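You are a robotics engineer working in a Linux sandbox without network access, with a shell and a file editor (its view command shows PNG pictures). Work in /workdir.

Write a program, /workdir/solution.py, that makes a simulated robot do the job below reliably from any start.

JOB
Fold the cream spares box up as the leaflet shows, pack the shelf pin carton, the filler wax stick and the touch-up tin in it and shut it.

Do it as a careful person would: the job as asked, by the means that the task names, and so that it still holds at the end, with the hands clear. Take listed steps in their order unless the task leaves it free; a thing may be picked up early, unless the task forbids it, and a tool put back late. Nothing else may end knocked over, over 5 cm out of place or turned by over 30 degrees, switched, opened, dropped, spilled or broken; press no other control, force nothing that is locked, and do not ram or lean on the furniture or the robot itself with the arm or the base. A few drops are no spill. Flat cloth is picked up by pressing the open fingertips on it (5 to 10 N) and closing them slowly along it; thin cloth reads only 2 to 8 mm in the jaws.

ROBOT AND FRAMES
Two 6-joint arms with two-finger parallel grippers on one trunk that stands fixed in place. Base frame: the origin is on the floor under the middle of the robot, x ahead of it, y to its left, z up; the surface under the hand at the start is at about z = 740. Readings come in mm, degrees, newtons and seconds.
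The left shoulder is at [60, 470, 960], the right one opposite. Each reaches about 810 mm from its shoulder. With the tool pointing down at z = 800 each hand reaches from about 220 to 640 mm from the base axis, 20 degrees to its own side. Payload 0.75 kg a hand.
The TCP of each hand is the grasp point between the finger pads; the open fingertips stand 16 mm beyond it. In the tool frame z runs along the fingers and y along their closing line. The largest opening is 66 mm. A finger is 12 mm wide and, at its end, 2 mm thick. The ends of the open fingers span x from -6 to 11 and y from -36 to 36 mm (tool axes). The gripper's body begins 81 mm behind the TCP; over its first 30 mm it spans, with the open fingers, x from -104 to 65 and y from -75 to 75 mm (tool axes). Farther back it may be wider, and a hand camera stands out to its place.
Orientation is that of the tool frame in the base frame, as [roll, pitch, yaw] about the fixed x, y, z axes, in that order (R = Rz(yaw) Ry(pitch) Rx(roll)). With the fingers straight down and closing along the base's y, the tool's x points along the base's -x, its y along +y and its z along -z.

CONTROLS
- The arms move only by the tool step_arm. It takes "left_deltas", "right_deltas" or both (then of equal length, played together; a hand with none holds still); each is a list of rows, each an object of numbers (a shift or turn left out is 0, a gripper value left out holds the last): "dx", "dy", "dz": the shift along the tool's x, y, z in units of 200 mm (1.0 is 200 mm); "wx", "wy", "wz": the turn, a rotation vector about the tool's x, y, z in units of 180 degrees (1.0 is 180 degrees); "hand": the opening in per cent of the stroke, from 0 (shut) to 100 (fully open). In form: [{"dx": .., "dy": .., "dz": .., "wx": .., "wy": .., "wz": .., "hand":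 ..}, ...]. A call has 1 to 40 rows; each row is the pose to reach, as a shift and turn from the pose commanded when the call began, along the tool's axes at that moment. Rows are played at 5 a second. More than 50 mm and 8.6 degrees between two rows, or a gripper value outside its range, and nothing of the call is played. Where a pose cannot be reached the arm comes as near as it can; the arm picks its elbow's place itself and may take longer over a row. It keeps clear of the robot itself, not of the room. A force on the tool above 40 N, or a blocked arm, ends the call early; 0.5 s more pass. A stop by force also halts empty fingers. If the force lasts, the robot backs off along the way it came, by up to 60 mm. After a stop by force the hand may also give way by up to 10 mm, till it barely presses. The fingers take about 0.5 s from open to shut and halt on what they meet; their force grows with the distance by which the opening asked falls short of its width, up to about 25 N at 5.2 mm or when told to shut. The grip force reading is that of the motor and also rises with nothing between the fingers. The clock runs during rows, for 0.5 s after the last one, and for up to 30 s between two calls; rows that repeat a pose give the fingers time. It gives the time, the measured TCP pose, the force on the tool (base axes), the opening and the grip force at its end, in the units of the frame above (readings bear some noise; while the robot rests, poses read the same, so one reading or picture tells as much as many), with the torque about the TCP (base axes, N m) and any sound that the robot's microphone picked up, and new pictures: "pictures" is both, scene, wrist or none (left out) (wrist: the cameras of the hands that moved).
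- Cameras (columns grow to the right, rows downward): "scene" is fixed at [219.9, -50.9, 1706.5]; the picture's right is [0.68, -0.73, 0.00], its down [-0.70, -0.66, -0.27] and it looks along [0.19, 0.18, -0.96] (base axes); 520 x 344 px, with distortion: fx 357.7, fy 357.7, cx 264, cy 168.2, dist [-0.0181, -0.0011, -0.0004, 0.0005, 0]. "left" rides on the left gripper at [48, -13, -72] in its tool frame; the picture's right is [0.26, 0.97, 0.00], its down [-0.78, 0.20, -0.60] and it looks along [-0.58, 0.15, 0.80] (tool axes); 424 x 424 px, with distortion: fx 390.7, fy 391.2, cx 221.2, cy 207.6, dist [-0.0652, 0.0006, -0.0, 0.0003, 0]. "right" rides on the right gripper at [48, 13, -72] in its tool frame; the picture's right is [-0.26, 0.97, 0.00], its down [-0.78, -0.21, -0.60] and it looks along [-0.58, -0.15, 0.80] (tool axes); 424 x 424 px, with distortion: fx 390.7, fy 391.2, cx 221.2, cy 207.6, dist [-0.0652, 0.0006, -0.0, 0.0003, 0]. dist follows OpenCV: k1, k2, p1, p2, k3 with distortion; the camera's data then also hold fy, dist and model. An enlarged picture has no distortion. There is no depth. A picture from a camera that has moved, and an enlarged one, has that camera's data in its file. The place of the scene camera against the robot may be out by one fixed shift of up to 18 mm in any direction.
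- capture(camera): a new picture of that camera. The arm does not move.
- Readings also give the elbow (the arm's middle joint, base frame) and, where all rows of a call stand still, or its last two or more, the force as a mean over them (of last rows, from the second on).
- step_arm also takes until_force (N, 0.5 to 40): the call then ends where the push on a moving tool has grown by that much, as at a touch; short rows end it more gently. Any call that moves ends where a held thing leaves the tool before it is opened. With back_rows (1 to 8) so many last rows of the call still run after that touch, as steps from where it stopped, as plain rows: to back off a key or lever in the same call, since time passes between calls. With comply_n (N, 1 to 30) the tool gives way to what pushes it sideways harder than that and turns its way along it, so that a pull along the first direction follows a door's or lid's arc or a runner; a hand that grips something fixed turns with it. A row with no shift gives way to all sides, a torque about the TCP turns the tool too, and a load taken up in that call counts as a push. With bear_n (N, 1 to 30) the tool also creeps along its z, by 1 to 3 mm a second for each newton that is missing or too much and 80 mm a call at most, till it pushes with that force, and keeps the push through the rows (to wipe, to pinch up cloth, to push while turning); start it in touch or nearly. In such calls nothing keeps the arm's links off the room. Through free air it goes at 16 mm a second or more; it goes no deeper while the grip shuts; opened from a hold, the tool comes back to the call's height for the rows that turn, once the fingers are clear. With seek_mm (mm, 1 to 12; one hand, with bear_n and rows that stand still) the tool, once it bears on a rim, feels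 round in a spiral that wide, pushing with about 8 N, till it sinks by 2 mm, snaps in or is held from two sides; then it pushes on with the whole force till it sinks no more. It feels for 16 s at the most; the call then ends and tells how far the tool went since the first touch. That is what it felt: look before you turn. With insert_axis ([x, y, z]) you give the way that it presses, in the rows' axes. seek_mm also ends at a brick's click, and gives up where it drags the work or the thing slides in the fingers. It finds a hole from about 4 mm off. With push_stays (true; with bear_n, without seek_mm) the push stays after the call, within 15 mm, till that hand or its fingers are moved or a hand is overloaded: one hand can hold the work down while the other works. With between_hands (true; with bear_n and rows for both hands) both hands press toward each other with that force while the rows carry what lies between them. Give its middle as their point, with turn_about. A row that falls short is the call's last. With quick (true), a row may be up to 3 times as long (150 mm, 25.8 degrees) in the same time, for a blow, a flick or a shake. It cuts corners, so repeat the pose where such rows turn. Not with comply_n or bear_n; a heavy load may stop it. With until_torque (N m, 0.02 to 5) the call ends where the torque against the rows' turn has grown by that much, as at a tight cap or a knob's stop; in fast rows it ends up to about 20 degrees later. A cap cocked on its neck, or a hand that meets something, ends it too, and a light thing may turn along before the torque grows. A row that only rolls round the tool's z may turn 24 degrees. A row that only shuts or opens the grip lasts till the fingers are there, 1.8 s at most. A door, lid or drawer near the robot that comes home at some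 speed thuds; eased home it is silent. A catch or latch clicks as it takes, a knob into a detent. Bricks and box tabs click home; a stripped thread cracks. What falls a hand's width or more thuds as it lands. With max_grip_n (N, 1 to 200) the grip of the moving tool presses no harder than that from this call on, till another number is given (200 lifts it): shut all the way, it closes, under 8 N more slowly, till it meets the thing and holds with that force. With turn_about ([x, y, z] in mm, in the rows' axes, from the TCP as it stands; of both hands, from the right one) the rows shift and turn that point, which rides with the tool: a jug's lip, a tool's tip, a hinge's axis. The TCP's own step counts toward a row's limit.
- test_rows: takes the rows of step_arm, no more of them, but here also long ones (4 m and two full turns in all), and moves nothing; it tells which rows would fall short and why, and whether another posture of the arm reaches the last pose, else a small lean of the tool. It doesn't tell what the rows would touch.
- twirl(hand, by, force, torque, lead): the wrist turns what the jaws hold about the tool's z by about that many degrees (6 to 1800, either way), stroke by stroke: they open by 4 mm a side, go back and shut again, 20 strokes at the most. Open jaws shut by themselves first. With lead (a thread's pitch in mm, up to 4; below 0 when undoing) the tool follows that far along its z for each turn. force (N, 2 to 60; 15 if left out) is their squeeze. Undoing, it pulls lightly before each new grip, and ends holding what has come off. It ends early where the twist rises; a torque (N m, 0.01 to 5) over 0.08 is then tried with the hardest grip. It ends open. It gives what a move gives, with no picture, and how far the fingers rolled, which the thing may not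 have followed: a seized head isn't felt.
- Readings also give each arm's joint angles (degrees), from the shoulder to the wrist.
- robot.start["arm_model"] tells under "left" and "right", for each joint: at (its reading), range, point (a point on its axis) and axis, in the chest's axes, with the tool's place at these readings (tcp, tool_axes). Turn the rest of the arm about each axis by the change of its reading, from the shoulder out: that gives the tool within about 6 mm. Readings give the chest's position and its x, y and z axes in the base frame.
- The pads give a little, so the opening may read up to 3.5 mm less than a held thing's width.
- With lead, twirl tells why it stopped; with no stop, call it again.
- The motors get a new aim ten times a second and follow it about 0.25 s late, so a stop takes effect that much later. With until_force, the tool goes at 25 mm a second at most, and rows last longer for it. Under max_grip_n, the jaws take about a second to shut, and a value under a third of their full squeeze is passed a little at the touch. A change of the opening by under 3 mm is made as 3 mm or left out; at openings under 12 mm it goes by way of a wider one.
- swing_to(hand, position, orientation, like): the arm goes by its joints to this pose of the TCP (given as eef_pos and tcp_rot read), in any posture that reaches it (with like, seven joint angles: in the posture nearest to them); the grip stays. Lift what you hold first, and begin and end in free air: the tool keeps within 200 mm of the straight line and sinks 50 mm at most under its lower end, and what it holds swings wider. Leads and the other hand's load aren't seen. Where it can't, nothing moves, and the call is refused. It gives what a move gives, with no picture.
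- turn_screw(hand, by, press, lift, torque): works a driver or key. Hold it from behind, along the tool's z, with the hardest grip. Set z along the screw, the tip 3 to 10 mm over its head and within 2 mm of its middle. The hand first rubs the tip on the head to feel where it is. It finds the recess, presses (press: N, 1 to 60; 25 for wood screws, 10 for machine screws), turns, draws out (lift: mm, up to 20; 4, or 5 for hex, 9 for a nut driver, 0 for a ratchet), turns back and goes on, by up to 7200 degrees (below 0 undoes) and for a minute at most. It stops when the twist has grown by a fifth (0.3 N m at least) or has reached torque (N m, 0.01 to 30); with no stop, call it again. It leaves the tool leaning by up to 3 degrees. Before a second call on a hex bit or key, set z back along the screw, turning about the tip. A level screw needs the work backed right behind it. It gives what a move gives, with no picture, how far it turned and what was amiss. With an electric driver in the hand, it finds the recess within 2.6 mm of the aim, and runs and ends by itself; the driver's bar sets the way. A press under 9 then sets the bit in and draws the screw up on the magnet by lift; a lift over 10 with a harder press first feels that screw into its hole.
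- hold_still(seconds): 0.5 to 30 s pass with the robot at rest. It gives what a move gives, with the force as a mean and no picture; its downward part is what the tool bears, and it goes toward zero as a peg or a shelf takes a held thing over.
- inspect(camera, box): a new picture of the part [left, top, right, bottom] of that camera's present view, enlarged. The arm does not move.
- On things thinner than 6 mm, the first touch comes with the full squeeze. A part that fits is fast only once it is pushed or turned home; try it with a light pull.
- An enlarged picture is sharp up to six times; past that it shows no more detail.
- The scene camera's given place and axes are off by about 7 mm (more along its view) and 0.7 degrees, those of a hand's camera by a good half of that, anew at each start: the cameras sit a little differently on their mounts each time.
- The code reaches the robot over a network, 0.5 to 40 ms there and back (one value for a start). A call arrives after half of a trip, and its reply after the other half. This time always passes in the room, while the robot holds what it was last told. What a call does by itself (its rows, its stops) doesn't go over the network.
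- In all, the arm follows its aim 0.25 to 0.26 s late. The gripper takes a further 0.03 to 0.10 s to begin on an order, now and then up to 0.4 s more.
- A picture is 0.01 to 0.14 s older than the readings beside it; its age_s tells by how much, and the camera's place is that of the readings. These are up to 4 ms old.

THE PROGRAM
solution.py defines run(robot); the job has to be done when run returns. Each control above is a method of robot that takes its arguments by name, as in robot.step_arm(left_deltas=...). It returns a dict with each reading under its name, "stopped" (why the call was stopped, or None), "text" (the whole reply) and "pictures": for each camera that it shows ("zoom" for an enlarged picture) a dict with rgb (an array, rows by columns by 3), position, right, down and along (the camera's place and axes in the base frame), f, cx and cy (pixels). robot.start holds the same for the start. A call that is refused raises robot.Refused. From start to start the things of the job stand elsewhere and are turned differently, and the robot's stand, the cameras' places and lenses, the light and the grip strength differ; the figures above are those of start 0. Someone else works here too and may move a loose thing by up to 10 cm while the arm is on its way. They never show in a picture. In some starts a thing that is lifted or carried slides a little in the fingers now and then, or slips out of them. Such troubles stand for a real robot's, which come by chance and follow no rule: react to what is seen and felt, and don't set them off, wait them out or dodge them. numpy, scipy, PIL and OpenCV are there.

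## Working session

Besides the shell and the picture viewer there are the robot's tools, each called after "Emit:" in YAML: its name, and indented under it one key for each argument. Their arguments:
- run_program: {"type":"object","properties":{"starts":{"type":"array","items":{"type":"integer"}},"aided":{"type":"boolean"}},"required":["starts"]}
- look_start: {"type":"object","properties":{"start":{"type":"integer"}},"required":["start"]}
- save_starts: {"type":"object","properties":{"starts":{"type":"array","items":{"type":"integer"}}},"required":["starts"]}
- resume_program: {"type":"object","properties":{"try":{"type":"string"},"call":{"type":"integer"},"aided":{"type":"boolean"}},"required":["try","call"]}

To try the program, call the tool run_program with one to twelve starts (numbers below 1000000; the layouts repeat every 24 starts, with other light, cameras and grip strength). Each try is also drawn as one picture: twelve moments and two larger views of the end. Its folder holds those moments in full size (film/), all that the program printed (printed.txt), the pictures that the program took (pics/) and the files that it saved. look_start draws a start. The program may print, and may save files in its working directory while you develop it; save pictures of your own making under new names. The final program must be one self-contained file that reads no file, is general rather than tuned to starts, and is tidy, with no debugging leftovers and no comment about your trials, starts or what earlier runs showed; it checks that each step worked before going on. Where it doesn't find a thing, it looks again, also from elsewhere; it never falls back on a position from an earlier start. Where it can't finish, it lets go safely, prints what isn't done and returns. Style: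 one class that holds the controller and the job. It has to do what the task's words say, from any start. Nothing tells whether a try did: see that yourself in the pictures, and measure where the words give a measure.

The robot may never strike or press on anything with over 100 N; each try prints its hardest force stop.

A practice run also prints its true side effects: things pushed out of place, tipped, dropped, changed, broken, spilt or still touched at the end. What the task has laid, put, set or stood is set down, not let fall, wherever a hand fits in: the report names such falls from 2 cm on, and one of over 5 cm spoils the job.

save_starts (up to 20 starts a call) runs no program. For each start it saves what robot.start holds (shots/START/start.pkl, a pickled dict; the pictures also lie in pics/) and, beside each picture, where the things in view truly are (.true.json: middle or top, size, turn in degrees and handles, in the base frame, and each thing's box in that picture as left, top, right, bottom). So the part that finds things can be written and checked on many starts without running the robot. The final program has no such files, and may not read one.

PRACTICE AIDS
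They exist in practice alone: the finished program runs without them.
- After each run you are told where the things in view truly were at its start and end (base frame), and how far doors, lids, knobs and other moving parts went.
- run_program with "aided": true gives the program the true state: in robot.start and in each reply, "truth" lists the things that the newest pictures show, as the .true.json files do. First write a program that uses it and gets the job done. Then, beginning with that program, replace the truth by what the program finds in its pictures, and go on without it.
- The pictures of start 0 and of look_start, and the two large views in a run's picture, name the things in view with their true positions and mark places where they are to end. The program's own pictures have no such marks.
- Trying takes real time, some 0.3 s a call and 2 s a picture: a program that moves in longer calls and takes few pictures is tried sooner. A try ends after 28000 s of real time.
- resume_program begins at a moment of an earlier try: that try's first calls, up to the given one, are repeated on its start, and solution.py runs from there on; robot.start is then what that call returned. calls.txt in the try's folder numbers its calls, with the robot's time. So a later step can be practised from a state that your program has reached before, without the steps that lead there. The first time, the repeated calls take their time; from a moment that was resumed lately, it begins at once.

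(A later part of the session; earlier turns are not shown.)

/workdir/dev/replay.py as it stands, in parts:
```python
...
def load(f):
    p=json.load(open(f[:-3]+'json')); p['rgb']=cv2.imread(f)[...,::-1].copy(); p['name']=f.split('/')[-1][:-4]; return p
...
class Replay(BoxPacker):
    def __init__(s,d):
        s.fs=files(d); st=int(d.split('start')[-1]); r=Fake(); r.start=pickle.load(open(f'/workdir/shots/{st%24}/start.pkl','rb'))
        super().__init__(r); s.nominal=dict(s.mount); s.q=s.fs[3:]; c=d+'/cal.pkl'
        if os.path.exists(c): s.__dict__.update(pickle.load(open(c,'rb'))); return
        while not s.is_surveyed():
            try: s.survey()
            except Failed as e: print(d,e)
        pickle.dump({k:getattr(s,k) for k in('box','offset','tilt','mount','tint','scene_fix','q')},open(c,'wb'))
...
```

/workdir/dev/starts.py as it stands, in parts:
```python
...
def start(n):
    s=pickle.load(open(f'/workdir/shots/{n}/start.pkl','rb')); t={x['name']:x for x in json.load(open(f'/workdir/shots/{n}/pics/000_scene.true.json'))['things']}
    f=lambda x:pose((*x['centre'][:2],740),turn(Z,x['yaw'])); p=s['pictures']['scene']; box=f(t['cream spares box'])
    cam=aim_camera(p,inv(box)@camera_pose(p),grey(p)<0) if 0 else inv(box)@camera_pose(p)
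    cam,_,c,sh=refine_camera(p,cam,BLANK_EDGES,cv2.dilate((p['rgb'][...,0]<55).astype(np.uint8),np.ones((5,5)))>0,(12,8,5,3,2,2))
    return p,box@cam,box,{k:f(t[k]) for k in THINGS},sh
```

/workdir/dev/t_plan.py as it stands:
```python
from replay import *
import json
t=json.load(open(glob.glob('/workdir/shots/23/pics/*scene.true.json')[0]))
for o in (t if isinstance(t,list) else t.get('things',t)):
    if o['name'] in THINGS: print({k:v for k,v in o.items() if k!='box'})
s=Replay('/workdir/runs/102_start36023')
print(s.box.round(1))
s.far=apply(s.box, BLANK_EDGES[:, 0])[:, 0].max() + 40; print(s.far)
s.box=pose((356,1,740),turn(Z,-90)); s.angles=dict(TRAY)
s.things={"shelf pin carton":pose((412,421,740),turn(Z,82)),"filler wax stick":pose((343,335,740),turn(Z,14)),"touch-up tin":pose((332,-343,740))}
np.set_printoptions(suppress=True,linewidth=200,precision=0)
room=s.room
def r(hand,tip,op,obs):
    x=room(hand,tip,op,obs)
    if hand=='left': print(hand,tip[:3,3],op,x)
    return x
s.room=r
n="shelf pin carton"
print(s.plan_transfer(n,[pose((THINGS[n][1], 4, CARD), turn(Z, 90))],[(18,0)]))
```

```bash
cd /workdir/dev; cat parts/4_control.py; ls ../runs/102_start36023/pics | grep png | head -30 | tr '\n' ' '
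```

```text
class Failed(Exception):
    """A step of the job did not work."""


class BoxPacker:
    """Controls both arms and does the job step by step, checking each step by sight, touch or sound."""

    def __init__(self, robot):
        self.robot = robot
        self.troubles = Failed, robot.Refused, ValueError, cv2.error
        self.readings = robot.start
        self.aim = {hand: self.read_tcp(hand) for hand in SIDE}
        self.offset = {hand: np.zeros(6) for hand in SIDE}
        self.tilt = {hand: np.eye(4) for hand in SIDE}
        self.goal = {hand: self.aim[hand] @ TIP for hand in SIDE}
        self.drag = {hand: np.zeros(6) for hand in SIDE}
        self.push = {hand: np.zeros(3) for hand in SIDE}
        self.grip = {hand: 66.0 for hand in SIDE}
        self.mount = {hand: inv(self.aim[hand]) @ camera_pose(robot.start["pictures"][hand]) for hand in SIDE}
        self.tint = {}
        self.scene_fix = np.eye(4)
        self.far = np.inf
        self.box = square(FLAT_X)
        self.angles = dict.fromkeys(list(PANELS)[1:], 0.0)
        self.things = {}
        self.load = {hand: 0.0 for hand in SIDE}
        self.clicks = 0
        self.pressed = set()

    def log(self, *a):  # DEV
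        pass  # DEV
    fitted = matched = log  # DEV

    # ---- readings
    def call(self, control, **arguments):
        reply = getattr(self.robot, control)(**arguments)
        if "left_eef_pos" in reply:
            self.readings = reply
        self.clicks += reply["text"].count("click")
        return reply

    def read_tcp(self, hand):
        rotation = Rotation.from_euler("xyz", self.readings[hand + "_tcp_rot"], degrees=True)
        return pose(self.readings[hand + "_eef_pos"], rotation.as_matrix())

    def joints(self, hand):
        return solve(hand, self.read_tcp(hand), np.delete(self.readings[hand + "_joint angles"], 2))

    def tcp(self, hand):
        return self.tilt[hand] @ forward(hand, self.joints(hand) + self.offset[hand])

    def joints_for(self, hand, tip, near=None):
        return solve(hand, inv(self.tilt[hand]) @ tip @ inv(TIP), near)

    def tip(self, hand):
        """Where the fingertips truly are, in the box's frame."""
        return inv(self.box) @ self.tcp(hand) @ TIP

    def opening(self, hand):
        return self.readings[hand + "_gripper_width"]

    def eye(self, camera):
        """A camera's true pose."""
        if camera in SIDE:
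            return self.tcp(camera) @ self.mount[camera]
        return self.scene_fix @ camera_pose(self.robot.start["pictures"][camera])

    def steepness(self, frame):
        """The angle at which the scene camera looks down on a place."""
        return np.degrees(np.arcsin(unit((self.eye("scene") - frame)[:3, 3])[2]))

    def look(self, camera, points=None):
        """A new picture; given points in the base frame, it is enlarged to just hold them."""
        if points is None:
            self.wait(0.5)
            return self.call("capture", camera=camera)["pictures"][camera]
        whole = self.robot.start["pictures"][camera]
        pixels, size = project(whole, self.eye(camera), points), vec(*whole["rgb"].shape[1::-1])
        window = np.r_[np.clip(pixels.min(0) - 12, 0, size - 60), np.clip(pixels.max(0) + 12, 60, size)]
        return self.call("inspect", camera=camera, box=window.astype(int).tolist())["pictures"]["zoom"]

    def view(self, camera, points=None):
        """A balanced picture, without what resting arms or the camera's own fingers cover."""
        picture = self.look(camera, points)
        if camera in SIDE:
            solids = np.split(apply(self.tcp(camera) @ TIP, finger_points(self.opening(camera), (0, 65))), 2)
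        else:
            resting = [hand for hand in SIDE if self.tip(hand)[2, 3] > 200]
            solids = [solid for hand in resting for solid in arm_solids(hand, self.tcp(hand))]
        return balanced(picture, self.eye(camera), self.tint[camera], solids)

    # ---- motion
    def swing(self, hand, tip):
        """By the joints to a fingertip pose in the base frame."""
        joints = self.joints_for(hand, tip)
        aim = forward(hand, joints - self.offset[hand] - SAG * weight_torque(hand, joints))
        self.call("swing_to", hand=hand, position=aim[:3, 3].tolist(), like=np.insert(joints, 2, 0).tolist(),
                  orientation=Rotation.from_matrix(aim[:3, :3]).as_euler("xyz", degrees=True).tolist())
        self.aim[hand], self.goal[hand], self.drag[hand] = aim, tip, np.zeros(6)

    def aims(self, hand, path):
        """For each row of a path, the TCP pose to command so that the soft joints end up there."""
        joints = self.joints_for(hand, self.goal[hand], self.joints(hand) + self.offset[hand])
        drag = self.drag[hand]
        for tip, push, _ in path:
            before, joints = joints, self.joints_for(hand, tip, joints)
            weight = weight_torque(hand, joints)
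            stiction = STICTION + LOAD_STICTION * abs(weight)
            drag = np.clip(drag + 4 * (joints - before), -stiction, stiction)
            _, points, joint_axes = linkage(hand, joints)
            load = (joint_axes * np.cross(tip[:3, 3] - points, push / 1000)).sum(1)
            yield forward(hand, joints - self.offset[hand] - SAG * weight + drag + SOFTNESS * load), drag

    def play(self, paths, **options):
        """Plays rows of (fingertip pose, push, opening) in the base frame."""
        count, first = max(len(path) for path in paths.values()), 0
        while first < count:
            parts = {hand: [path[min(i, len(path) - 1)] for i in range(first, min(first + 40, count))]
                     for hand, path in paths.items()}
            aims = {hand: list(self.aims(hand, part)) for hand, part in parts.items()}
            reply = self.call("step_arm", **options, **{
                hand + "_deltas": [delta(inv(self.aim[hand]) @ aim, row[2]) for (aim, _), row in zip(aims[hand], part)]
                for hand, part in parts.items()})
            stop = reply["stopped"] or ("a pose was out of reach" if "out of reach" in reply["text"] else "")
            stop_row = re.search(r"row (\d+)", stop)
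            played = int(stop_row[1]) if stop_row else min(40, count - first)
            for hand, part in parts.items():
                self.goal[hand], self.push[hand], self.grip[hand] = part[played - 1]
                self.aim[hand], self.drag[hand] = aims[hand][played - 1]
            slipped = any(self.opening(hand) < self.load[hand] - 8 for hand in paths)
            if slipped or stop and "left the tool" not in stop:
                for hand in SIDE:
                    self.take_aim(hand, self.tcp(hand) @ TIP)
                raise Failed("the thing slipped out of the fingers" if slipped else stop)
            if stop:
                holds = {hand: [(self.goal[hand], self.push[hand], self.grip[hand])] for hand in SIDE}
                for hand in SIDE:
                    self.take_aim(hand, self.goal[hand])
                self.play(holds)
            first += played

    def take_aim(self, hand, tip):
        """After a stop the commanded pose is unknown; a swing on the spot sets it anew."""
        self.aim[hand], self.goal[hand], self.push[hand] = self.read_tcp(hand), tip, np.zeros(3)
        with suppress(self.robot.Refused):
            self.swing(hand, tip)

    def line(self, hand, *waypoints, speed=150.0, grip=None, push=None):
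        """Rows through waypoints in the box's frame; grip and push hold one value for all or one for each."""
        rows = [(self.goal[hand], self.push[hand], self.grip[hand] if grip is None or np.ndim(grip) else grip)]
        pushes = np.broadcast_to(rows[0][1] if push is None else np.array(push) @ self.box[:3, :3].T, (len(waypoints), 3))
        grips = np.broadcast_to(rows[0][2] if grip is None else grip, len(waypoints))
        for waypoint, force, opening in zip(waypoints, pushes, grips):
            (a, pushed, opened), b = rows[-1], self.box @ waypoint
            count = max(5 * norm(b[:3, 3] - a[:3, 3]) / speed, norm(rotvec(a[:3, :3].T @ b[:3, :3])) / 7,
                        norm(force - pushed) / 2.5, 1)
            for share in np.linspace(0, 1, int(np.ceil(count - 1e-6)) + 1)[1:]:
                rows.append((blend(a, b, share), pushed + share * (force - pushed), opened + share * (opening - opened)))
        return rows[1:]

    def move(self, hand, *waypoints, speed=150.0, grip=None, push=None, **options):
        return self.play({hand: self.line(hand, *waypoints, speed=speed, grip=grip, push=push)}, **options)

    def at(self, hand):
        return inv(self.box) @ self.goal[hand]

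    def shift(self, hand, step=(0, 0, 0), **options):
        return self.move(hand, pose(step) @ self.at(hand), **options)

    def wait(self, seconds):
        self.call("hold_still", seconds=seconds)

    def travel(self, hand, tip):
        """The fingertips go straight to a pose while the wrist turns the way its joints allow."""
        start, end = self.goal[hand], self.box @ tip
        a, b = solve(hand, start @ inv(TIP)), solve(hand, end @ inv(TIP))
        way = [pose(start[:3, 3] + s * (end - start)[:3, 3], forward(hand, a + s * (b - a))[:3, :3])
               for s in np.linspace(0, 1, int(norm(b[3:] - a[3:]) / 20) + 3)[1:]]
        self.move(hand, *[inv(self.box) @ t for t in way], speed=220)

    def gate(self, hand, tip):
        """The pose moved out to this hand's side, where the wrist can turn clear of the box."""
        return pose(SIDE[hand] * max(GATE - SIDE[hand] * tip[0, 3], 0) * X) @ tip

    def hover(self, hand, tip, height=110):
        """Goes to a place above this pose; from rest it comes in sideways, already turned."""
        above, now = pose((*tip[:2, 3], height), tip[:3, :3]), self.at(hand)
        if SIDE[hand] * now[0, 3] > GATE and now[2, 3] > 150:
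            self.swing(hand, self.box @ pose(max(100 - height, 0) * Z) @ self.gate(hand, above))
            self.move(hand, above, speed=220)
            return
        if now[2, 3] < height - 5:
            self.shift(hand, (height - now[2, 3]) * Z)
        self.travel(hand, above)

    def park(self, hand):
        """Takes a raised hand out of the scene camera's way."""
        self.swing(hand, pose((330, -450 * SIDE[hand], 990), axes(-Z, -X)))

    def withdraw(self, hand, height=100):
        """Rises, leaves sideways and rests where the hand's camera watches the box."""
        watch = square(TRAY_X) @ pose((320 * SIDE[hand], 20, 230), lean(hand, 0, 72))
        if np.allclose(self.goal[hand], watch):
            return
        now = self.at(hand)
        above = pose(max(height - now[2, 3], 0) * Z) @ now
        self.move(hand, now, above, self.gate(hand, above), push=0 * Z)
        self.swing(hand, watch)
        if self.grip[hand] < 66:
            self.shift(hand, grip=66)

    def outer_first(self):
        return sorted(SIDE, key=lambda hand: -SIDE[hand] * self.at(hand)[0, 3])

    def rest(self):
        for hand in self.outer_first():
            self.withdraw(hand)

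    def let_go(self):
        for hand in self.outer_first():
            try:
                self.shift(hand, push=0 * Z)
                if self.opening(hand) > 0.5:
                    self.shift(hand, grip=min(max(self.opening(hand) + 8, 18), 66), max_grip_n=200)
                self.withdraw(hand, 125)
            except self.troubles as trouble:
                print(f"The {hand} hand could not withdraw: {trouble}")

    def press(self, hand, place, rotation, force=18.0, height=110, opening=0):
        """Holds the card down with the fingertips."""
        tip = standing(place, rotation)
        self.hover(hand, tip, height)
        self.move(hand, self.at(hand), self.at(hand), pose(10 * Z) @ tip, grip=opening)
        for push in (8, force):
            self.move(hand, tip, tip, speed=20, push=[self.push[hand], -push * Z])
            if not -6 < self.tip(hand)[2, 3] - tip[2, 3] < 8 + force - push:
                raise Failed("the fingertips did not meet the card where it was seen")

    def pinch(self, hand, name):
        self.shift(hand, grip=0, max_grip_n=200)
        if not 0.5 < self.opening(hand) < 8:
            raise Failed(f"the fingers missed the {name}")

    def unpress(self, hand):
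        self.move(hand, self.at(hand), pose(10 * Z) @ self.at(hand), push=0 * Z, speed=40)

000_left.png 000_right.png 000_scene.png 004_scene.png 005_zoom.png 008_left.png 012_left.png 015_left.png 019_left.png 022_left.png 026_left.png 029_left.png 033_left.png 038_right.png 041_right.png 045_right.png 048_right.png 052_right.png 055_right.png 059_right.png 062_right.png 066_scene.png 067_zoom.png 073_zoom.png 075_left.png 077_right.png 081_zoom.png 089_zoom.png 098_zoom.png 099_zoom.png 
```

```bash
cd /workdir/dev; python - <<'E'
s=open('replay.py').read()
s=s.replace("super().__init__(r); s.nominal","r.start['pictures']['scene']=load(d+'/pics/000_scene.png'); super().__init__(r); s.nominal")
open('replay.py','w').write(s)
E
python t_plan.py
```

```text
{'name': 'shelf pin carton', 'centre': [257.0, 312.0, 749.0], 'size': [62.0, 40.0, 18.0], 'yaw': -82.0, 'tilt': 0, 'foot_top_z': [740.0, 758.0]}
{'name': 'filler wax stick', 'centre': [343.0, 335.0, 748.0], 'size': [72.0, 20.0, 17.0], 'yaw': 14.0, 'tilt': 0, 'foot_top_z': [740.0, 757.0]}
{'name': 'touch-up tin', 'centre': [301.0, -244.0, 750.0], 'size': [49.0, 49.0, 20.0], 'yaw': 160.0, 'tilt': 0, 'foot_top_z': [740.0, 759.0]}
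[[-5.000e-01  8.000e-01  0.000e+00  3.153e+02]
 [-8.000e-01 -5.000e-01  0.000e+00  2.600e+01]
 [ 0.000e+00  0.000e+00  1.000e+00  7.402e+02]
 [ 0.000e+00  0.000e+00  0.000e+00  1.000e+00]]
620.5567131503949
left [-420.   56.    6.] 64.0 [223. 172. 189. 127. 111. 143. 141. 113. 151.  37.  55. 197.  80. 227.  26. 147. 179.  inf]
left [-44.   4.   8.] 44.0 [102. 293. 232. 142.  78. 147. 145.  67. 108.  22.  88. 193.  76. 273.  30.  32. 263.  10.]
left [-420.   56.    6.] 50.0 [223. 172. 189. 127. 111. 143. 141. 113. 151.  37.  55. 197.  80. 227.  26. 147. 186.  inf]
left [-44.   4.   8.] 44.0 [102. 293. 232. 142.  78. 147. 145.  67. 108.  22.  88. 193.  76. 273.  30.  32. 263.  10.]
left [-420.   56.    6.] 64.0 [223. 172. 167. 127. 111. 197. 141. 227. 173.  37.  55. 143.  80. 113.  26. 157. 177.  inf]
left [-44.   4.   8.] 44.0 [102. 293. 232. 142.  78. 147. 145.  67. 108.  22.  88. 193.  76. 273.  30.  32. 263.  10.]
left [-420.   56.    6.] 50.0 [223. 172. 167. 127. 111. 197. 141. 227. 173.  37.  55. 143.  80. 113.  26. 157. 184.  inf]
left [-44.   4.   8.] 44.0 [102. 293. 232. 142.  78. 147. 145.  67. 108.  22.  88. 193.  76. 273.  30.  32. 263.  10.]
('left', array([[-1.,  0., -0.,  0.],
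       [-0.,  1.,  0.,  0.],
       [ 0.,  0., -1.,  6.],
       [ 0.,  0.,  0.,  1.]]), np.float64(64.0), array([[  0.,   1.,   0., -44.],
       [ -1.,   0.,   0.,   4.],
       [  0.,   0.,   1.,   3.],
       [  0.,   0.,   0.,   1.]]))
```

```bash
cd /workdir/dev; cat parts/7_fold.py
```

```text
    # ---- moving the box
    def is_square(self, x, slack=6.0):
        self.locate()
        gap = inv(self.box) @ square(x)
        return norm(gap[:2, 3]) < slack and abs(rotvec(gap[:3, :3])[2]) < slack / 3

    def drag_blank(self):
        """Slides the flat blank under both hands till it lies square before the robot."""
        gap, tips, paths = inv(self.box) @ square(FLAT_X), {}, {}
        gap[2, 3] = 0
        for hand, g in SIDE.items():
            self.press(hand, vec(g * 112, 84, CARD), gap[:3, :3] @ lean(hand, 10, 60), 12)
            tips[hand] = self.at(hand)
        count = int(max(norm(apply(gap, tip[:3, 3]) - tip[:3, 3]) for tip in tips.values()) / 12) + 2
        for hand, tip in tips.items():
            way = [pose(apply(blend(np.eye(4), gap, s), tip[:3, 3]), tip[:3, :3]) for s in np.linspace(0, 1, count)]
            pull = 5 * unit(way[-1][:3, 3] - way[-2][:3, 3])
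            paths[hand] = self.line(hand, *way, way[-1], push=pull - 12 * Z)
        self.play(paths)
        self.play({hand: self.line(hand, self.at(hand), pose(15 * Z) @ self.at(hand), push=0 * Z) for hand in SIDE})
        self.box = self.box @ gap

    def carry_box(self, hand, frame):
        """Slides the box to this frame by what the hand pinches."""
        gap = inv(self.box) @ frame
        gap[2, 3] = 0
        self.move(hand, gap @ self.at(hand), speed=80)
        self.box = self.box @ gap

    def ear_grip(self, wall, lag):
        ear = panel_pose("right back ear", {"back wall": wall, "right back ear": 90})
        return pose(apply(ear, (36, 27, 0)), turn(X, wall - lag) @ axes(-Z, -Y))

    def take_back_ear(self, lag):
        tip = self.ear_grip(self.angles["back wall"], lag)
        self.hover("right", tip, 100)
        self.move("right", pose(30 * Z) @ tip, grip=36)
        self.move("right", tip, speed=60)
        self.pinch("right", "right back ear")
        self.angles["right back ear"] = 90

    def carry_by_ear(self, x):
        self.take_back_ear(self.angles["back wall"] - 4)
        self.carry_box("right", square(x))
        self.shift("right", grip=30)

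    @contextmanager
    def holding_front_wall(self, hand, force=12.0):
        """The inner finger stays close to the wall, and the gripper's body clear of the lid."""
        tip = pose((15 * SIDE[hand], -54, 11), lean(hand, 90, 90, 90))
        way = [pose(step) @ tip for step in ((0, -45, 62), (0, -25, 62), (0, -25, 5))]
        self.hover(hand, way[0], way[0][2, 3])
        self.move(hand, *way[1:], grip=66, speed=100)
        try:
            self.move(hand, pose(-12 * Y) @ tip, tip, grip=[34, 10], speed=40)
            self.pinch(hand, "front wall")
            self.shift(hand, push=-force * Z)
            self.locate()
            yield
        finally:
            self.shift(hand, push=0 * Z)
            self.shift(hand, grip=20)
            self.move(hand, way[2], grip=[66], speed=30)
            self.move(hand, way[1], way[0], speed=100)

    def carry_tray(self, hand="right", frame=square(TRAY_X)):
        with self.holding_front_wall(hand, 0):
            self.carry_box(hand, frame)

    # ---- creasing
    def slope(self, name):
        return np.degrees(np.arccos(np.clip(panel_pose(name, self.angles)[2, 2], -1, 1)))

    def is_bent(self, name, least):
        self.locate(name)
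        return self.angles[name] > least

    def pry(self, hand, name, edge, rotation, top, force):
        """Raises a flat flap by friction on its edge; edge(angle) is the frame of that edge, x outward."""
        points = finger_points(22) @ rotation.T
        points = points[points[:, 2] < points[:, 2].min() + 1]
        ahead = points @ edge(0)[:3, 0]
        contact = points[ahead < ahead.min() + 0.3].mean(0)
        contact[2] = points[:, 2].min() + CARD / 2

        def place(angle, out, up=0.0):
            return pose(apply(edge(angle), (out, 0, 0)) - contact + up * Z, rotation)

        def push(angle, share=1.0):
            return edge(angle)[:3, :3] @ vec(-force, 0, share * crease_force(name, angle, panel_length(name)))

        self.move(hand, place(0, 10, 25), place(0, 8, 7), grip=22)
        self.move(hand, place(0, 5, 1), place(0, 3), speed=15)
        sink = np.clip(self.tip(hand)[2, 3] - place(0, 3)[2, 3], -0.5, 2.5)
        self.move(hand, place(0, -1.5, -sink), speed=12)
        holder = OTHER[hand]
        hold = self.push[holder] @ self.box[:3, :3]
        self.play({hand: self.line(hand, self.at(hand), push=push(0) - 1.5 * Z),
                   holder: self.line(holder, self.at(holder), push=hold - 0.45 * push(0))})
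        angles = np.r_[1.5, 3, 4.5, 6, np.linspace(8, top, int(top / 6) + 1)]
        self.move(hand, *[place(a, -1.5) for a in angles], push=list(map(push, angles)))
        self.wait(6)
        angles = top * np.linspace(1, 0.45, 5)
        self.move(hand, *[place(a, -1.5) for a in angles], push=[push(a, 2 * a / top - 1) for a in angles])
        self.play({hand: self.line(hand, place(angles[-1], 0), place(angles[-1], 10), push=0 * Z, speed=40),
                   holder: self.line(holder, self.at(holder), push=hold)})

    def raise_flap(self, hand, name, edge, rotation, tops, force):
        self.hover(hand, pose(edge(0)[:3, 3], rotation), 80)
        self.locate()
        for top in tops * 3 if self.slope(name) < 15 else []:
            self.pry(hand, name, edge, rotation, top, force)
            self.locate(name)
            if self.slope(name) > 8:
                return
        if self.slope(name) <= 8:
            raise Failed(f"the {name} would not lift")

    def sweep(self, hand, name, edge, rotation, start, top, overlap=10, effort=1.0):
        """Folds a raised flap on to top with the shut fingertips, holds it there and lets it spring back."""
        lever = (panel_length(name) - overlap + 1) / effort

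        def place(angle, out=0.0):
            tip = touch(edge(angle) @ pose(out * X), rotation(angle), overlap)
            tip[2, 3] = max(tip[2, 3], standing(3.5 * Z, rotation(angle))[2, 3])
            return tip

        def force(angle, share=1.0):
            return edge(angle)[:3, :3] @ vec(-3 if angle < 50 else 0, 0, crease_force(name, angle, lever)) * share

        self.move(hand, place(start - 6, 18), grip=0)
        self.move(hand, place(start - 6), place(start), speed=50)
        angles = np.linspace(start, top, int((top - start) / 9) + 2)
        self.move(hand, *map(place, angles), push=[force(a) for a in angles])
        self.wait(8)
        angles = np.linspace(top, 0.45 * top, int(top / 20) + 1)
        self.move(hand, *map(place, angles), push=[force(a, max(2 * a / top - 1.3, 0)) for a in angles])

    def crease_back_ear(self, hand):
        name, holder = hand + " back ear", OTHER[hand]
        edge = rim(name, 25 * SIDE[hand])
        self.press(holder, vec(30 * SIDE[holder], 80, CARD), lean(holder, 55, 60))
        self.raise_flap(hand, name, edge, lean(hand, 0, 76, -90), [45], 11)
        self.sweep(hand, name, edge, lambda a: lean(hand, 0, 60, -90), self.angles[name], 170)

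    def lift_back_wall(self, top, lag):
        """Stands the back wall up by its right ear, and keeps hold of it."""
        self.take_back_ear(lag)
        self.move("right", *[self.ear_grip(a, lag) for a in np.linspace(self.angles["back wall"], top, 12)], push=-9 * Z)
        self.angles["back wall"] = top

    def crease_back_wall(self):
        """The wrist cannot turn the whole way with one grip, so it takes two."""
        self.press("left", vec(-45, 10, CARD), lean("left", 45, 60))
        for top in (72, 87):
            self.locate("back wall")
            self.lift_back_wall(top, top - 41)
            self.wait(8)
            self.move("right", *[self.ear_grip(a, top - 41) for a in top * np.linspace(0.9, 0.55, 5)], push=0 * Z)
            self.shift("right", grip=30)
            self.shift("right", 45 * Z)
            self.angles["back wall"] = 0.52 * top

    def crease_front_wall(self):
        edge = rim("front wall", -65)
        self.press("right", vec(-48, 0, CARD), lean("right", -20, 52, -28), 22)
        self.raise_flap("left", "front wall", edge, point(90, 73, 90), [11, 50], 12)
        self.unpress("right")
        self.press("right", vec(-20, 22, CARD), lean("right", -16, 67, -48), 22, 30)
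        self.locate()
        first, last = pose(rotation=point(90, 72, 90)), pose(rotation=turn(Y, -45) @ point(90, 93, 89))
        self.sweep("left", "front wall", edge, lambda a: blend(first, last, np.interp(a, (40, 120), (0, 1)))[:3, :3],
                   self.angles["front wall"], 146)
        self.angles.update({hand + " front ear": -11 for hand in SIDE})

    def crease_front_ear(self, hand):
        name, holder = hand + " front ear", OTHER[hand]
        edge, start = rim(name, -20 * SIDE[hand], {"front wall": 86}), self.angles[name] - 9

        def rotation(angle):
            return turn(np.cross(edge(angle)[:3, 2], Z), 22) @ lean(hand, 45, 90)

        self.press(holder, vec(125 * SIDE[holder], 0, CARD), lean(holder, 10, 55))
        self.locate()
        self.hover(hand, touch(edge(start - 7), rotation(start)), 90)
        self.sweep(hand, name, edge, rotation, start, 158)
        edge, upright = rim("front wall", 60 * SIDE[hand]), turn(X, 20) @ lean(hand, 45, 90)
        self.hover(hand, touch(edge(65), upright), 80)
        self.move(hand, touch(edge(65), upright), touch(edge(90), upright), speed=50, push=[0 * Y, 2 * Y])
        self.move(hand, touch(edge(75), upright), push=0 * Y)

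    # ---- the sides
    def crease_side(self, hand):
        name, holder = hand + " inner wall", OTHER[hand]

        def edge(outer, rolled):
            return pose(-5 * Y) @ panel_pose(name, side_angles(hand, outer, rolled)) @ pose(panel_length(name) * X)

        self.press(holder, vec(32 * SIDE[holder], -6, CARD), lean(holder, 30, 71, 75))
        if self.slope(name) < 55:
            self.raise_flap(hand, name, lambda a: edge(0, a), lean(hand, 0, 78, -90), [45], 11)
            self.sweep(hand, name, lambda a: edge(np.clip(a - 30, 0, 90), a - np.clip(a - 30, 0, 90)),
                       lambda a: lean(hand, 0, np.interp(a, (40, 100), (55, 42)), -90), self.slope(name), 135, 20, 0.4)
            self.shift(hand, 30 * SIDE[hand] * X)
            self.withdraw(hand)

    def roll_side(self, hand):
        """One fingertip rolls the inner wall over the ears while the other backs the outer wall.

        It strokes toward the wall's edge, so that the bend does not all go into the inner crease.
        A side that was rolled and has sprung back is first stood up again by a level pass over the ears.
        """
        name, g = hand + " inner wall", SIDE[hand]

        def row(angle, tilt=0.0):
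            outer = min(angle - 30, 90)
            wall = panel_pose(name, side_angles(hand, outer, angle - outer))
            rotation = turn(X, 10) @ lean(hand, 0, np.interp(angle, (190, 240), (78, 90)) - tilt, 90)
            contact = apply(wall, (np.interp(angle, (120, 240), (35, 45)), 0, -CARD / 2)) - 9 * Y
            opening = np.interp(angle, (170, 200), (54, 94.7 - g * contact[0]))
            push = vec(np.interp(angle, (120, 165), (0, 1.5)), 0, np.interp(angle, (80, 150), (0, 2.5)))
            return pose(contact, rotation) @ pose(opening / 2 * np.sign(g * rotation[0, 1]) * Y), opening, wall[:3, :3] @ push

        self.locate(hand + " outer wall", name)
        sprung = self.angles[hand + " wall top"] + self.angles[name] > 70
        tips, grips, pushes = zip(*map(row, np.r_[180:241:3] if sprung else np.r_[70:150:8, 150:241:3]))
        way = ([pose(out * g * X) @ row(180, tilt)[0] for out, tilt in ((110, 0), (50, 11), (3, 11))] if sprung
               else [pose(out * g * X) @ tips[0] for out in (35, 15, 0)])
        self.hover(hand, way[0], way[0][2, 3])
        self.move(hand, way[0], *way, grip=grips[0], speed=40 if sprung else 150)
        self.move(hand, *tips, grip=grips, push=pushes)
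        self.angles.update({crease: angle for crease, angle in TRAY.items() if not crease.startswith(OTHER[hand])})

    def pinch_side(self, hand):
        """Pinches the double wall near its foot and rocks the fingers, which draws the tabs down into their slots."""
        def straddle(opening, rock=-4.0):
            return pose((SIDE[hand] * (94.7 - max(opening, 10) / 2), -5, 9), turn(X, 10) @ lean(hand, 0, 90 + rock, 90))

        self.move(hand, straddle(34), grip=[34], push=0 * Z, speed=40)
        for _ in range(4):
            self.move(hand, straddle(24), straddle(14), straddle(0), grip=[24, 14, 0])
            self.wait(0.5)
            if not 6.5 < self.opening(hand) < 11:
                raise Failed(f"the {hand} wall did not close round its ears")
            self.shift(hand, push=-14 * Z)
            self.move(hand, *[straddle(0, rock) for rock in np.linspace(-2.5, 5, 6)])
            self.shift(hand, push=0 * Z)
            self.shift(hand, grip=24)
            if self.clicks >= 2:
                return

    def seat_side(self, hand):
        """Presses on the wall's top, at other places too unless both tabs have clicked into the base."""
        for v in (-22, -10, -32):
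            self.press(hand, vec(SIDE[hand] * 88, v, 64.5), turn(X, 10) @ lean(hand, 15, 90), 22, 85)
            self.unpress(hand)
            if self.clicks >= 2:
                self.pressed.add(hand)
                return

    def is_locked(self, hand):
        self.locate(hand + " outer wall")
        if self.angles[hand + " outer wall"] < 80:
            self.clicks = 0
            self.pressed.discard(hand)
        return hand in self.pressed

    def fold_side(self, hand):
        self.crease_side(hand)
        if hand == "left":
            self.unpress("right")
            self.lift_back_wall(88, 54)
        self.roll_side(hand)
        self.pinch_side(hand)
        self.seat_side(hand)
        if hand == "left":
            self.shift("right", push=0 * Z)
            self.shift("right", grip=16)

    # ---- the lid
    def crease_tuck(self):
        def grip(angle, out=0.0):
            flap = panel_pose("tuck flap", {**TRAY, "tuck flap": angle})
            return flap @ pose((29, 54 + out, 0), turn(Z, -15) @ axes(-Y, X))

        start = self.angles["tuck flap"]
        with self.holding_front_wall("right"):
            self.hover("left", grip(start, 100), grip(start)[2, 3])
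            self.move("left", grip(start, 40), grip(start), grip=60, speed=80)
            self.pinch("left", "tuck flap")
            self.move("left", *map(grip, np.linspace(start, 112, 17)))
            self.wait(8)
            self.move("left", *map(grip, np.linspace(112, 64, 8)))
            self.move("left", grip(64), grip(64), grip(64, 100), grip=25)

    def crease_wing(self, hand):
        """One fingertip folds the wing over while the other backs the lid."""
        name, rotation = hand + " lid wing", lean(hand, 0, 28)

        def row(angle):
            wing = panel_pose(name, {**TRAY, name: angle})
            u, v, _ = apply(wing, (43, 0, -CARD / 2))
            opening = np.clip(56.5 - v + np.interp(angle, (75, 110), (18, 0)), 0, 62)
            return (pose((u, v + opening / 2, 114), rotation), opening,
                    wing[:3, 2] * np.interp(angle, (0, 15, 85, 115), (0, 4, 4, 0)))

        with self.holding_front_wall(OTHER[hand]):
            tips, grips, pushes = zip(*map(row, np.linspace(0, 153, 18)))
            self.hover(hand, pose((50 * SIDE[hand], 25, 0)) @ tips[0], 114)
            self.move(hand, self.at(hand), self.at(hand), pose(25 * Y) @ tips[0], grip=grips[0])
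            self.move(hand, *tips, grip=grips, push=pushes)
            self.wait(8)
            self.move(hand, *tips[:7:-1], grip=grips[:7:-1])
            self.shift(hand, 70 * SIDE[hand] * X)

    def lower_lid(self):
        """The open fingers straddle the lid's front edge and bend the tuck flap in while they lower the lid."""
        tips, grips, pushes, start = [], [], [], np.clip(self.angles["lid"], 0, 44)
        for lid, tuck in [(start, a) for a in range(55, 105, 8)] + [(a, 114) for a in np.linspace(start + 4, 76, 19)]:
            angles = {**TRAY, "lid": lid, "tuck flap": tuck}
            top, flap = panel_pose("lid", angles), panel_pose("tuck flap", angles)
            rotation = point(90, np.interp(lid, (0, 48, 76), (72, 86, 58)), 90)
            across = rotation[:, 1] * np.sign(rotation[1, 1])
            contact = apply(flap, (32, 20, -CARD / 2))
            span = (apply(top, (0, 0, -CARD / 2)) - contact) @ top[:3, 2] / (across @ top[:3, 2])
            grips.append(span + np.interp(lid - start, (0, 12), (10, 0)))
            tips.append(pose(contact + grips[-1] / 2 * across, rotation))
            pushes.append(np.interp(tuck, (60, 110), (0, 4)) * flap[:3, 2]
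                          + np.interp(lid - start, (0, 20), (0, 5)) * top[:3, 2])
        self.press("right", vec(89, 0, 64), lean("right", 0, 12), 20, 85, 50)
        self.locate()
        self.hover("left", tips[0], tips[0][2, 3] + 25)
        self.move("left", *tips, grip=grips, push=pushes)
        heel = contact + grips[-1] * across
        way = [pose(heel - s * 8 * Z, point(90, 58 + 32 * s, 90)) for s in np.linspace(0, 1, 5)[1:]]
        self.move("left", *[t @ pose(-grips[-1] / 2 * across @ rotation) for t in way], push=-6 * Z)
        self.shift("left", 40 * Z, push=0 * Z)
        self.withdraw("left")
        self.angles.update({"lid": 80, "tuck flap": 95})

    def is_tucked_in(self, least=60):
        """A wing that has stayed outside lies flat on the wall's top; at a steeper angle it is in the box."""
        wings = [hand + " lid wing" for hand in SIDE]
        self.locate("lid", "tuck flap", *wings)
        return self.angles["lid"] > least and self.angles["tuck flap"] > 75 and all(self.angles[w] > 10 for w in wings)

    def press_lid(self):
        self.press("left", vec(-20, -35, 61), point(90, 80, 90), 12)
        self.wait(10)
        if self.tip("left")[2, 3] > 66:
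            raise Failed("the lid did not go down")
        self.pressed.add("lid")

    def is_shut(self):
        return self.is_tucked_in(84) and "lid" in self.pressed
```

```bash
cd /workdir/dev; cat parts/3_pictures.py; ls ../runs/102_start36023/pics | grep png | awk -F_ '$1>440 && $1<712' | tr '\n' ' '
```

```text
# ---- pictures
def camera_pose(picture):
    return pose(picture["position"], axes(picture["along"], picture["right"]))


def project(picture, camera, points):
    local = apply(inv(camera), points)
    depth = np.maximum(local[..., 2], 1.0)
    x, y = local[..., 0] / depth, local[..., 1] / depth
    if "dist" in picture:
        k1, k2, p1, p2, _ = picture["dist"]
        r = np.minimum(x * x + y * y, 1.5)
        gain = 1 + k1 * r + k2 * r * r
        xy, xx, yy = np.clip([x * y, x * x, y * y], -1.5, 1.5)
        x, y = x * gain + 2 * p1 * xy + p2 * (r + 2 * xx), y * gain + p1 * (r + 2 * yy) + 2 * p2 * xy
    return np.stack([picture["f"] * x + picture["cx"], picture.get("fy", picture["f"]) * y + picture["cy"]], -1)


def sample(image, pixels, **options):
    return map_coordinates(image, [pixels[..., 1], pixels[..., 0]], **{"order": 1, "mode": "nearest", **options})


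def grey(picture, blur=0.8):
    return cv2.GaussianBlur(picture["rgb"][..., 1].astype(np.float32), (0, 0), blur)


def split_level(values):
    """Otsu's threshold, and the contrast between its two classes."""
    level, _ = cv2.threshold(values.astype(np.uint8).reshape(-1, 1), 0, 255, cv2.THRESH_OTSU)
    bright = values > level + 1
    if bright.all() or not bright.any():
        return level, 0.0
    return level, values[bright].mean() - values[~bright].mean()


def find_edges(picture, image, camera, edges, reach, least, hidden=None):
    """For each edge sample: the nearest strong bright-to-dark step, its normal and whether there is one."""
    at = project(picture, camera, edges[:, 0])
    along = project(picture, camera, edges[:, 0] + 0.2 * edges[:, 1]) - at
    normal = np.c_[-along[:, 1], along[:, 0]] / (norm(along, axis=1)[:, None] + 1e-9)
    normal *= np.sign(((project(picture, camera, edges[:, 0] + 0.2 * edges[:, 2]) - at) * normal).sum(1))[:, None]
    offsets = np.arange(-reach - 1.5, reach + 1.51, 0.5)
    lines = at[:, None] + offsets[None, :, None] * normal[:, None]
    values = sample(image, lines)
    drop, offsets = values[:, :-2] - values[:, 2:], offsets[1:-1]
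    hidden = np.zeros(image.shape, np.uint8) if hidden is None else hidden.astype(np.uint8)
    usable = np.where(sample(hidden, lines, order=0, mode="constant", cval=1)[:, 1:-1] > 0, 0, drop)
    row = np.arange(len(edges))
    k = np.clip((usable * (1 - 0.5 * abs(offsets) / (reach + 1))).argmax(1), 2, len(offsets) - 3)
    k += np.stack([drop[row, k - 1], drop[row, k], drop[row, k + 1]], 1).argmax(1) - 1
    a, b, c = drop[row, k - 1], drop[row, k], drop[row, k + 1]
    shift = offsets[k] + 0.5 * np.clip(0.5 * (a - c) / (a - 2 * b + c - 1e-6), -1, 1)
    inside = (at > 3).all(1) & (at < np.array(image.shape[::-1]) - 4).all(1)
    return at + shift[:, None] * normal, normal, inside & (usable[row, k] > least) & (b >= a) & (b >= c)


def refine_camera(picture, camera, hidden, reaches):
    """The camera's pose fitted to the flat blank's edges, and its information matrix if enough of them agree."""
    image, edges = grey(picture), BLANK_EDGES
    _, contrast = split_level(image[~hidden])
    for reach in reaches:
        target, normal, ok = find_edges(picture, image, camera, edges, reach, 0.12 * contrast, hidden)
        if ok.sum() < 20:
            return camera, None

        def misfit(c):
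            return ((project(picture, c, edges[ok, 0]) - target[ok]) * normal[ok]).sum(1)

        for i in range(4):
            error = misfit(camera)
            slope = np.stack([(misfit(nudge(camera, 0.01 * e)) - error) / 0.01 for e in np.eye(6)], 1)
            weight = 1 / (1 + (error / max(reach / (3 + 2 * i), 0.4)) ** 2)
            information = slope.T @ (slope * weight[:, None])
            camera = nudge(camera, -np.linalg.solve(information + 0.02 * np.eye(6), slope.T @ (weight * error)))
    agree = abs(error) < 1
    return camera, information if agree.sum() > 100 and agree.mean() > 0.85 else None


def aim_camera(picture, camera, hidden):
    """The camera turned so that the flat blank's shape covers what is bright in the picture."""
    image = grey(picture)
    level, _ = split_level(image[~hidden])
    seen = np.where(hidden, 0, np.where(image > level, 1, -1)).astype(np.float32)
    seen = cv2.resize(seen, None, fx=0.25, fy=0.25, interpolation=cv2.INTER_AREA)
    margin, best = 24, -np.inf
    outline = edge_samples([OUTLINE], CARD)[:, 0]
    for _ in range(2):
        for rolled in [nudge(camera, vec(0, 0, 0, 0, 0, roll)) for roll in (-6, -3, 0, 3, 6)]:
            shape = -np.ones(np.add(seen.shape, 2 * margin), np.float32)
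            pixels = np.clip(project(picture, rolled, outline) / 4 + margin, -2000, 2000)
            cv2.fillPoly(shape, [pixels.round().astype(np.int32)], 1)
            _, score, _, at = cv2.minMaxLoc(cv2.matchTemplate(shape, seen, cv2.TM_CCORR))
            if score > best:
                pan, tilt = np.degrees(4 * (np.array(at) - margin) / picture["f"])
                best, camera = score, nudge(rolled, vec(0, 0, 0, -tilt, pan, 0))
    return camera


def top_view(picture, camera, frame, low, high, step):
    """The picture laid out on the xy plane of frame: rows run along its y, columns along its x."""
    x, y = np.meshgrid(np.arange(low[0], high[0], step), np.arange(low[1], high[1], step))
    pixels = project(picture, camera, apply(frame, np.stack([x, y, 0 * x], -1))).astype(np.float32)
    return cv2.remap(picture["rgb"], pixels[..., 0], pixels[..., 1], cv2.INTER_LINEAR)


def ramp(values, low, high):
    return np.clip((values - low) / (high - low), 0, 1)


def card_tint(shots):
    """The card's hue in these pictures of the flat blank; inferred from the table's where the card is overexposed."""
    seen = np.vstack([top_view(picture, camera, pose(), (-240, -60), (240, 280), 4).reshape(-1, 3)
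                      for picture, camera in shots])
    seen = seen[seen.min(1) > 12]
    hue, bright = seen / seen[:, 1:2], seen[:, 1] > split_level(seen[:, 1])[0]
    if (seen[bright].max(1) > 252).mean() < 0.5:
        return np.median(hue[bright & (seen.max(1) <= 252)], 0)
    return np.median(hue[~bright & (hue[:, 0] > np.percentile(hue[~bright, 0], 25))], 0) / (1.22, 1, 0.94)


def balanced(picture, camera, tint, solids=()):
    """A view: the picture without distortion, with the card's hue made grey and the table's brightness made 75.

    It tells how much each pixel looks like wood, orange wax or card, but not where the solids (points) cover it.
    """
    lens = np.array([[picture["f"], 0, picture["cx"]], [0, picture.get("fy", picture["f"]), picture["cy"]], [0, 0, 1.0]])
    rgb = cv2.undistort(picture["rgb"], lens, np.array(picture.get("dist", np.zeros(5)), float))
    burnt = (rgb[..., :2].max(2) > 252) & (rgb[..., 1] > 205)
    rgb = np.where(burnt[..., None], rgb[..., 1:2], rgb / tint)
    rgb = cv2.GaussianBlur(rgb.astype(np.float32), (0, 0), 1.0)
    table = rgb[rgb[..., 0] > 1.1 * rgb[..., 1] + 2, 1]
    rgb *= 75 / np.median(table) if len(table) > 2000 else 1
    view = {key: picture[key] for key in ("f", "fy", "cx", "cy") if key in picture}
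    r, g, b = cv2.split(rgb + 1)
    uncovered = np.ones_like(g)
    for points in solids:
        cv2.fillConvexPoly(uncovered, cv2.convexHull(project(view, camera, points).astype(np.int32)), 0)
    uncovered = cv2.erode(uncovered, np.ones((9, 9)))
    brown, yellow = ramp((r - g) / np.clip(g, 35, 110), 0.06, 0.12) * ramp(r / g, 1.04, 1.07), ramp(b / g, 0.82, 0.72)
    return {**view, "rgb": rgb, "lens": lens, "camera": camera, "uncovered": uncovered,
            "wood": brown * (1 - yellow) * uncovered, "orange": brown * yellow * uncovered,
            "card": (1 - brown) * ramp(g, 50, 75) * ramp(b / g, 1.08, 1.04) * uncovered}


def contours(view):
    """Thin lines along the steps in brightness, from 0 to 1 by their strength."""
    level = np.log(view["rgb"][..., 1] + 40)
    dx, dy = cv2.Sobel(level, -1, 1, 0), cv2.Sobel(level, -1, 0, 1)
    lines = cv2.Canny((1000 * dx).astype(np.int16), (1000 * dy).astype(np.int16), 1, 1, L2gradient=True) > 0
    return lines * ramp(cv2.magnitude(dx, dy), 0.08, 0.4) * view["uncovered"]


FACE, LINE, UNDERSIDE = 1, 2, 4


def sketch(view, box, poses):
    """A drawing of the box as this view shows it, with the flags FACE, LINE and UNDERSIDE."""
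    frames = inv(view["camera"]) @ box @ np.array(list(poses.values()))
    rims = [apply(frame, RIMS[name]) for name, frame in zip(poses, frames)]
    distance = (frames[:, :3, 2] * frames[:, :3, 3]).sum(1)
    toward = -np.sign(distance)[:, None] * frames[:, :3, 2]
    height, firsts = np.vstack(rims) @ toward.T + abs(distance), np.cumsum([0, *map(len, rims[:-1])])
    may_hide = (np.maximum.reduceat(height, firsts) > 1.5) & (np.minimum.reduceat(height, firsts).T < -1.5)
    drawing, left = np.zeros(view["wood"].shape, np.uint8), np.ones(len(rims))
    for _ in rims:
        i = (may_hide @ left - 100 * left).argmin()
        left[i] = 0
        if rims[i][:, 2].max() > 10:
            faces = [(rims[i] + side * CARD / 2 * toward[i]) @ view["lens"].T for side in (-1, 1)]
            back, front = [(16 * p[:, :2] / np.maximum(p[:, 2:], 10)).astype(np.int32) for p in faces]
            cv2.polylines(drawing, [back], True, LINE, 2, shift=4)
            cv2.fillPoly(drawing, [front], FACE | (UNDERSIDE if view["camera"][2, :3] @ toward[i] < -0.25 else 0), shift=4)
            cv2.polylines(drawing, [front], True, FACE | LINE, 2, shift=4)
    return drawing


def total(image, mask):
    return cv2.mean(image, mask)[0] * cv2.countNonZero(mask)


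def climb(score, x, steps):
    """Pattern search for the highest score, along single parameters and along pairs of them."""
    singles = list(np.eye(len(x)))
    pairs = [a + sign * b for a, b in combinations(singles, 2) for sign in (1, -1)]
    best = score(x)
    for step, way, sign in product(steps, singles + pairs + singles, (1, -1)):
        while (value := score(x + sign * step * way)) > best:
            best, x = value, x + sign * step * way
    return x


def fit_box(views, box, angles, names, moved):
    """The box's frame and crease angles that best explain the views, and the share of it that looks like bare table.

    The named creases are searched over their whole range, and so is the frame if the box may have been moved.
    Undersides take on the table's colour, so they do not count toward that share.
    """
    locked = all(angles[side + " outer wall"] > 80 for side in SIDE)
    sagging = [wall for wall in ("back wall", "front wall") if angles[wall] > 20 and not locked]
    free = list(dict.fromkeys([*names, *sagging] + ["lid"] * int(angles["back wall"] > 70)))
    stiffness = np.r_[1, 1, 1, [0.2 if name in names else 10 for name in free]]
    gear = [1 / 3 if name == "back wall" else 1 / 2 if name == "lid" or "outer" in name else 1 for name in free]
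    evidence = [(0.6 * view["card"] - view["wood"], 8 * contours(view)) for view in views]

    def state(x):
        bent = {**angles, **{name: angles[name] + change for name, change in zip(free, x[3:] * gear)}}
        return box @ pose((x[0], x[1], 0), turn(Z, x[2] / 2.5)), {**bent, "lid": min(bent["lid"], 92)}

    def drawings(x):
        frame, bent = state(x)
        poses = panel_poses(bent)
        return [sketch(view, frame, poses) for view in views]

    def score(x):
        return sum(total(faces, drawing & FACE) + total(lines, drawing & LINE)
                   for (faces, lines), drawing in zip(evidence, drawings(x))) - stiffness @ abs(x)

    x = np.zeros(3 + len(free))
    if moved:
        x = max((np.r_[shift, x[3:]] for shift in lattice((-100, -100, -100), (100, 100, 100), 25)), key=score)
        x[:3] = climb(lambda shift: score(np.r_[shift, x[3:]]), x[:3], (12, 6, 3))
    for steps in ((8, 4, 2), (2, 1, 0.5)):
        for i, name in enumerate(names):
            scan = np.arange((-24 - angles[name]) / gear[i], (130 - angles[name]) / gear[i], 2)
            x = max([x] + [np.r_[x[:3 + i], change, x[4 + i:]] for change in scan], key=score)
        x = climb(score, x, steps)
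    wood, card = sum(np.dstack([view["wood"] > 0.99, view["card"]])[drawing == FACE].sum(0)
                     * (norm((view["camera"] - box)[:3, 3]) / view["f"]) ** 2 for view, drawing in zip(views, drawings(x)))
    return *state(x), (wood + 50) / (wood + card + 50)


def thing_colour(view, colour, boxed):
    """How much each pixel looks like a thing of this colour; on the cream floor of the box, cream shows by its print."""
    r, g, b = cv2.split(view["rgb"] + 1)
    blue = cv2.morphologyEx(ramp((b - r) / (g + 10), 0.35, 0.85), cv2.MORPH_CLOSE, np.ones((7, 7)))
    green = ramp(r / g, 0.96, 0.92) * ramp(b / g, 1.16, 1.1) * ramp(g, 40, 60)
    cream = view["card"] * ramp(g, 80, 110)
    if boxed:
        printed = ramp(g / cv2.morphologyEx(g, cv2.MORPH_CLOSE, np.ones((11, 11))), 0.8, 0.6)
        cream = ramp(cv2.blur(printed * (1 - cv2.dilate(np.maximum(blue, green), np.ones((13, 13)))), (15, 15)), 0, 0.25)
    return {"blue": blue, "green": green, "cream": np.maximum(cream * (1 - blue) * (1 - green), view["orange"])}[colour]


def match_thing(view, name, frame, half, hidden=None):
    """A thing's frame within half of frame's origin, and how well it matches; without hidden, it is sought in the box."""
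    size, _, colour = THINGS[name]
    own = thing_colour(view, colour, hidden is None) * view["uncovered"]
    evidence, unsure = np.dstack([own, 1 - own]), 0.35
    if hidden is not None:
        arms = unsure * (1 - view["wood"]) * ramp(view["rgb"].max(2), 85, 70)
        evidence = np.dstack([np.maximum(own, arms), np.maximum(view["wood"], arms) - own])
        evidence[hidden] = unsure
    step, reach = 1.5, 32
    level, corner = frame @ pose(size[2] * (0.6 if colour == "blue" else 0.95) * Z), np.add(half, step * reach)
    flat = unsure + top_view({**view, "rgb": evidence - unsure}, view["camera"], level, -corner, corner, step)
    own, ground = cv2.split(cv2.GaussianBlur(flat.astype(np.float32), (0, 0), 1.3))
    grid = np.stack(np.meshgrid(*[step * np.arange(-reach, reach + 1)] * 2), -1)
    best, place = -np.inf, frame
    for yaw in [0] if is_round(name) else range(0, 180, 2):
        if is_round(name):
            outside = norm(grid, axis=-1) - size[0] / 2 + 1.5
        else:
            outside = (abs(grid @ turn(Z, yaw)[:2, :2]) - size[:2] / 2).max(-1)
        inner, outer = [cv2.matchTemplate(image, (shape / shape.sum()).astype(np.float32), cv2.TM_CCORR)
                        for image, shape in ((own, ramp(outside, 0, -2)), (ground, ramp(abs(outside - 7), 7, 4)))]
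        _, score, _, at = cv2.minMaxLoc(inner ** 2 * outer)
        if score > best:
            best, place = score, frame @ pose((*(step * np.array(at) - half), 0), turn(Z, yaw))
    return place, best


444_zoom.png 446_left.png 465_zoom.png 467_left.png 469_right.png 470_zoom.png 472_left.png 474_right.png 480_zoom.png 482_right.png 502_zoom.png 504_left.png 506_right.png 507_zoom.png 509_left.png 511_right.png 522_zoom.png 524_left.png 526_right.png 527_zoom.png 529_left.png 531_right.png 540_zoom.png 542_left.png 551_zoom.png 553_left.png 571_zoom.png 573_left.png 601_zoom.png 603_left.png 605_right.png 606_zoom.png 609_left.png 611_right.png 619_zoom.png 621_right.png 630_zoom.png 632_right.png 643_zoom.png 645_right.png 671_zoom.png 673_left.png 675_right.png 676_zoom.png 678_left.png 680_right.png 681_zoom.png 683_left.png 685_right.png 686_zoom.png 687_zoom.png 691_left.png 694_left.png 708_zoom.png 710_left.png 
```

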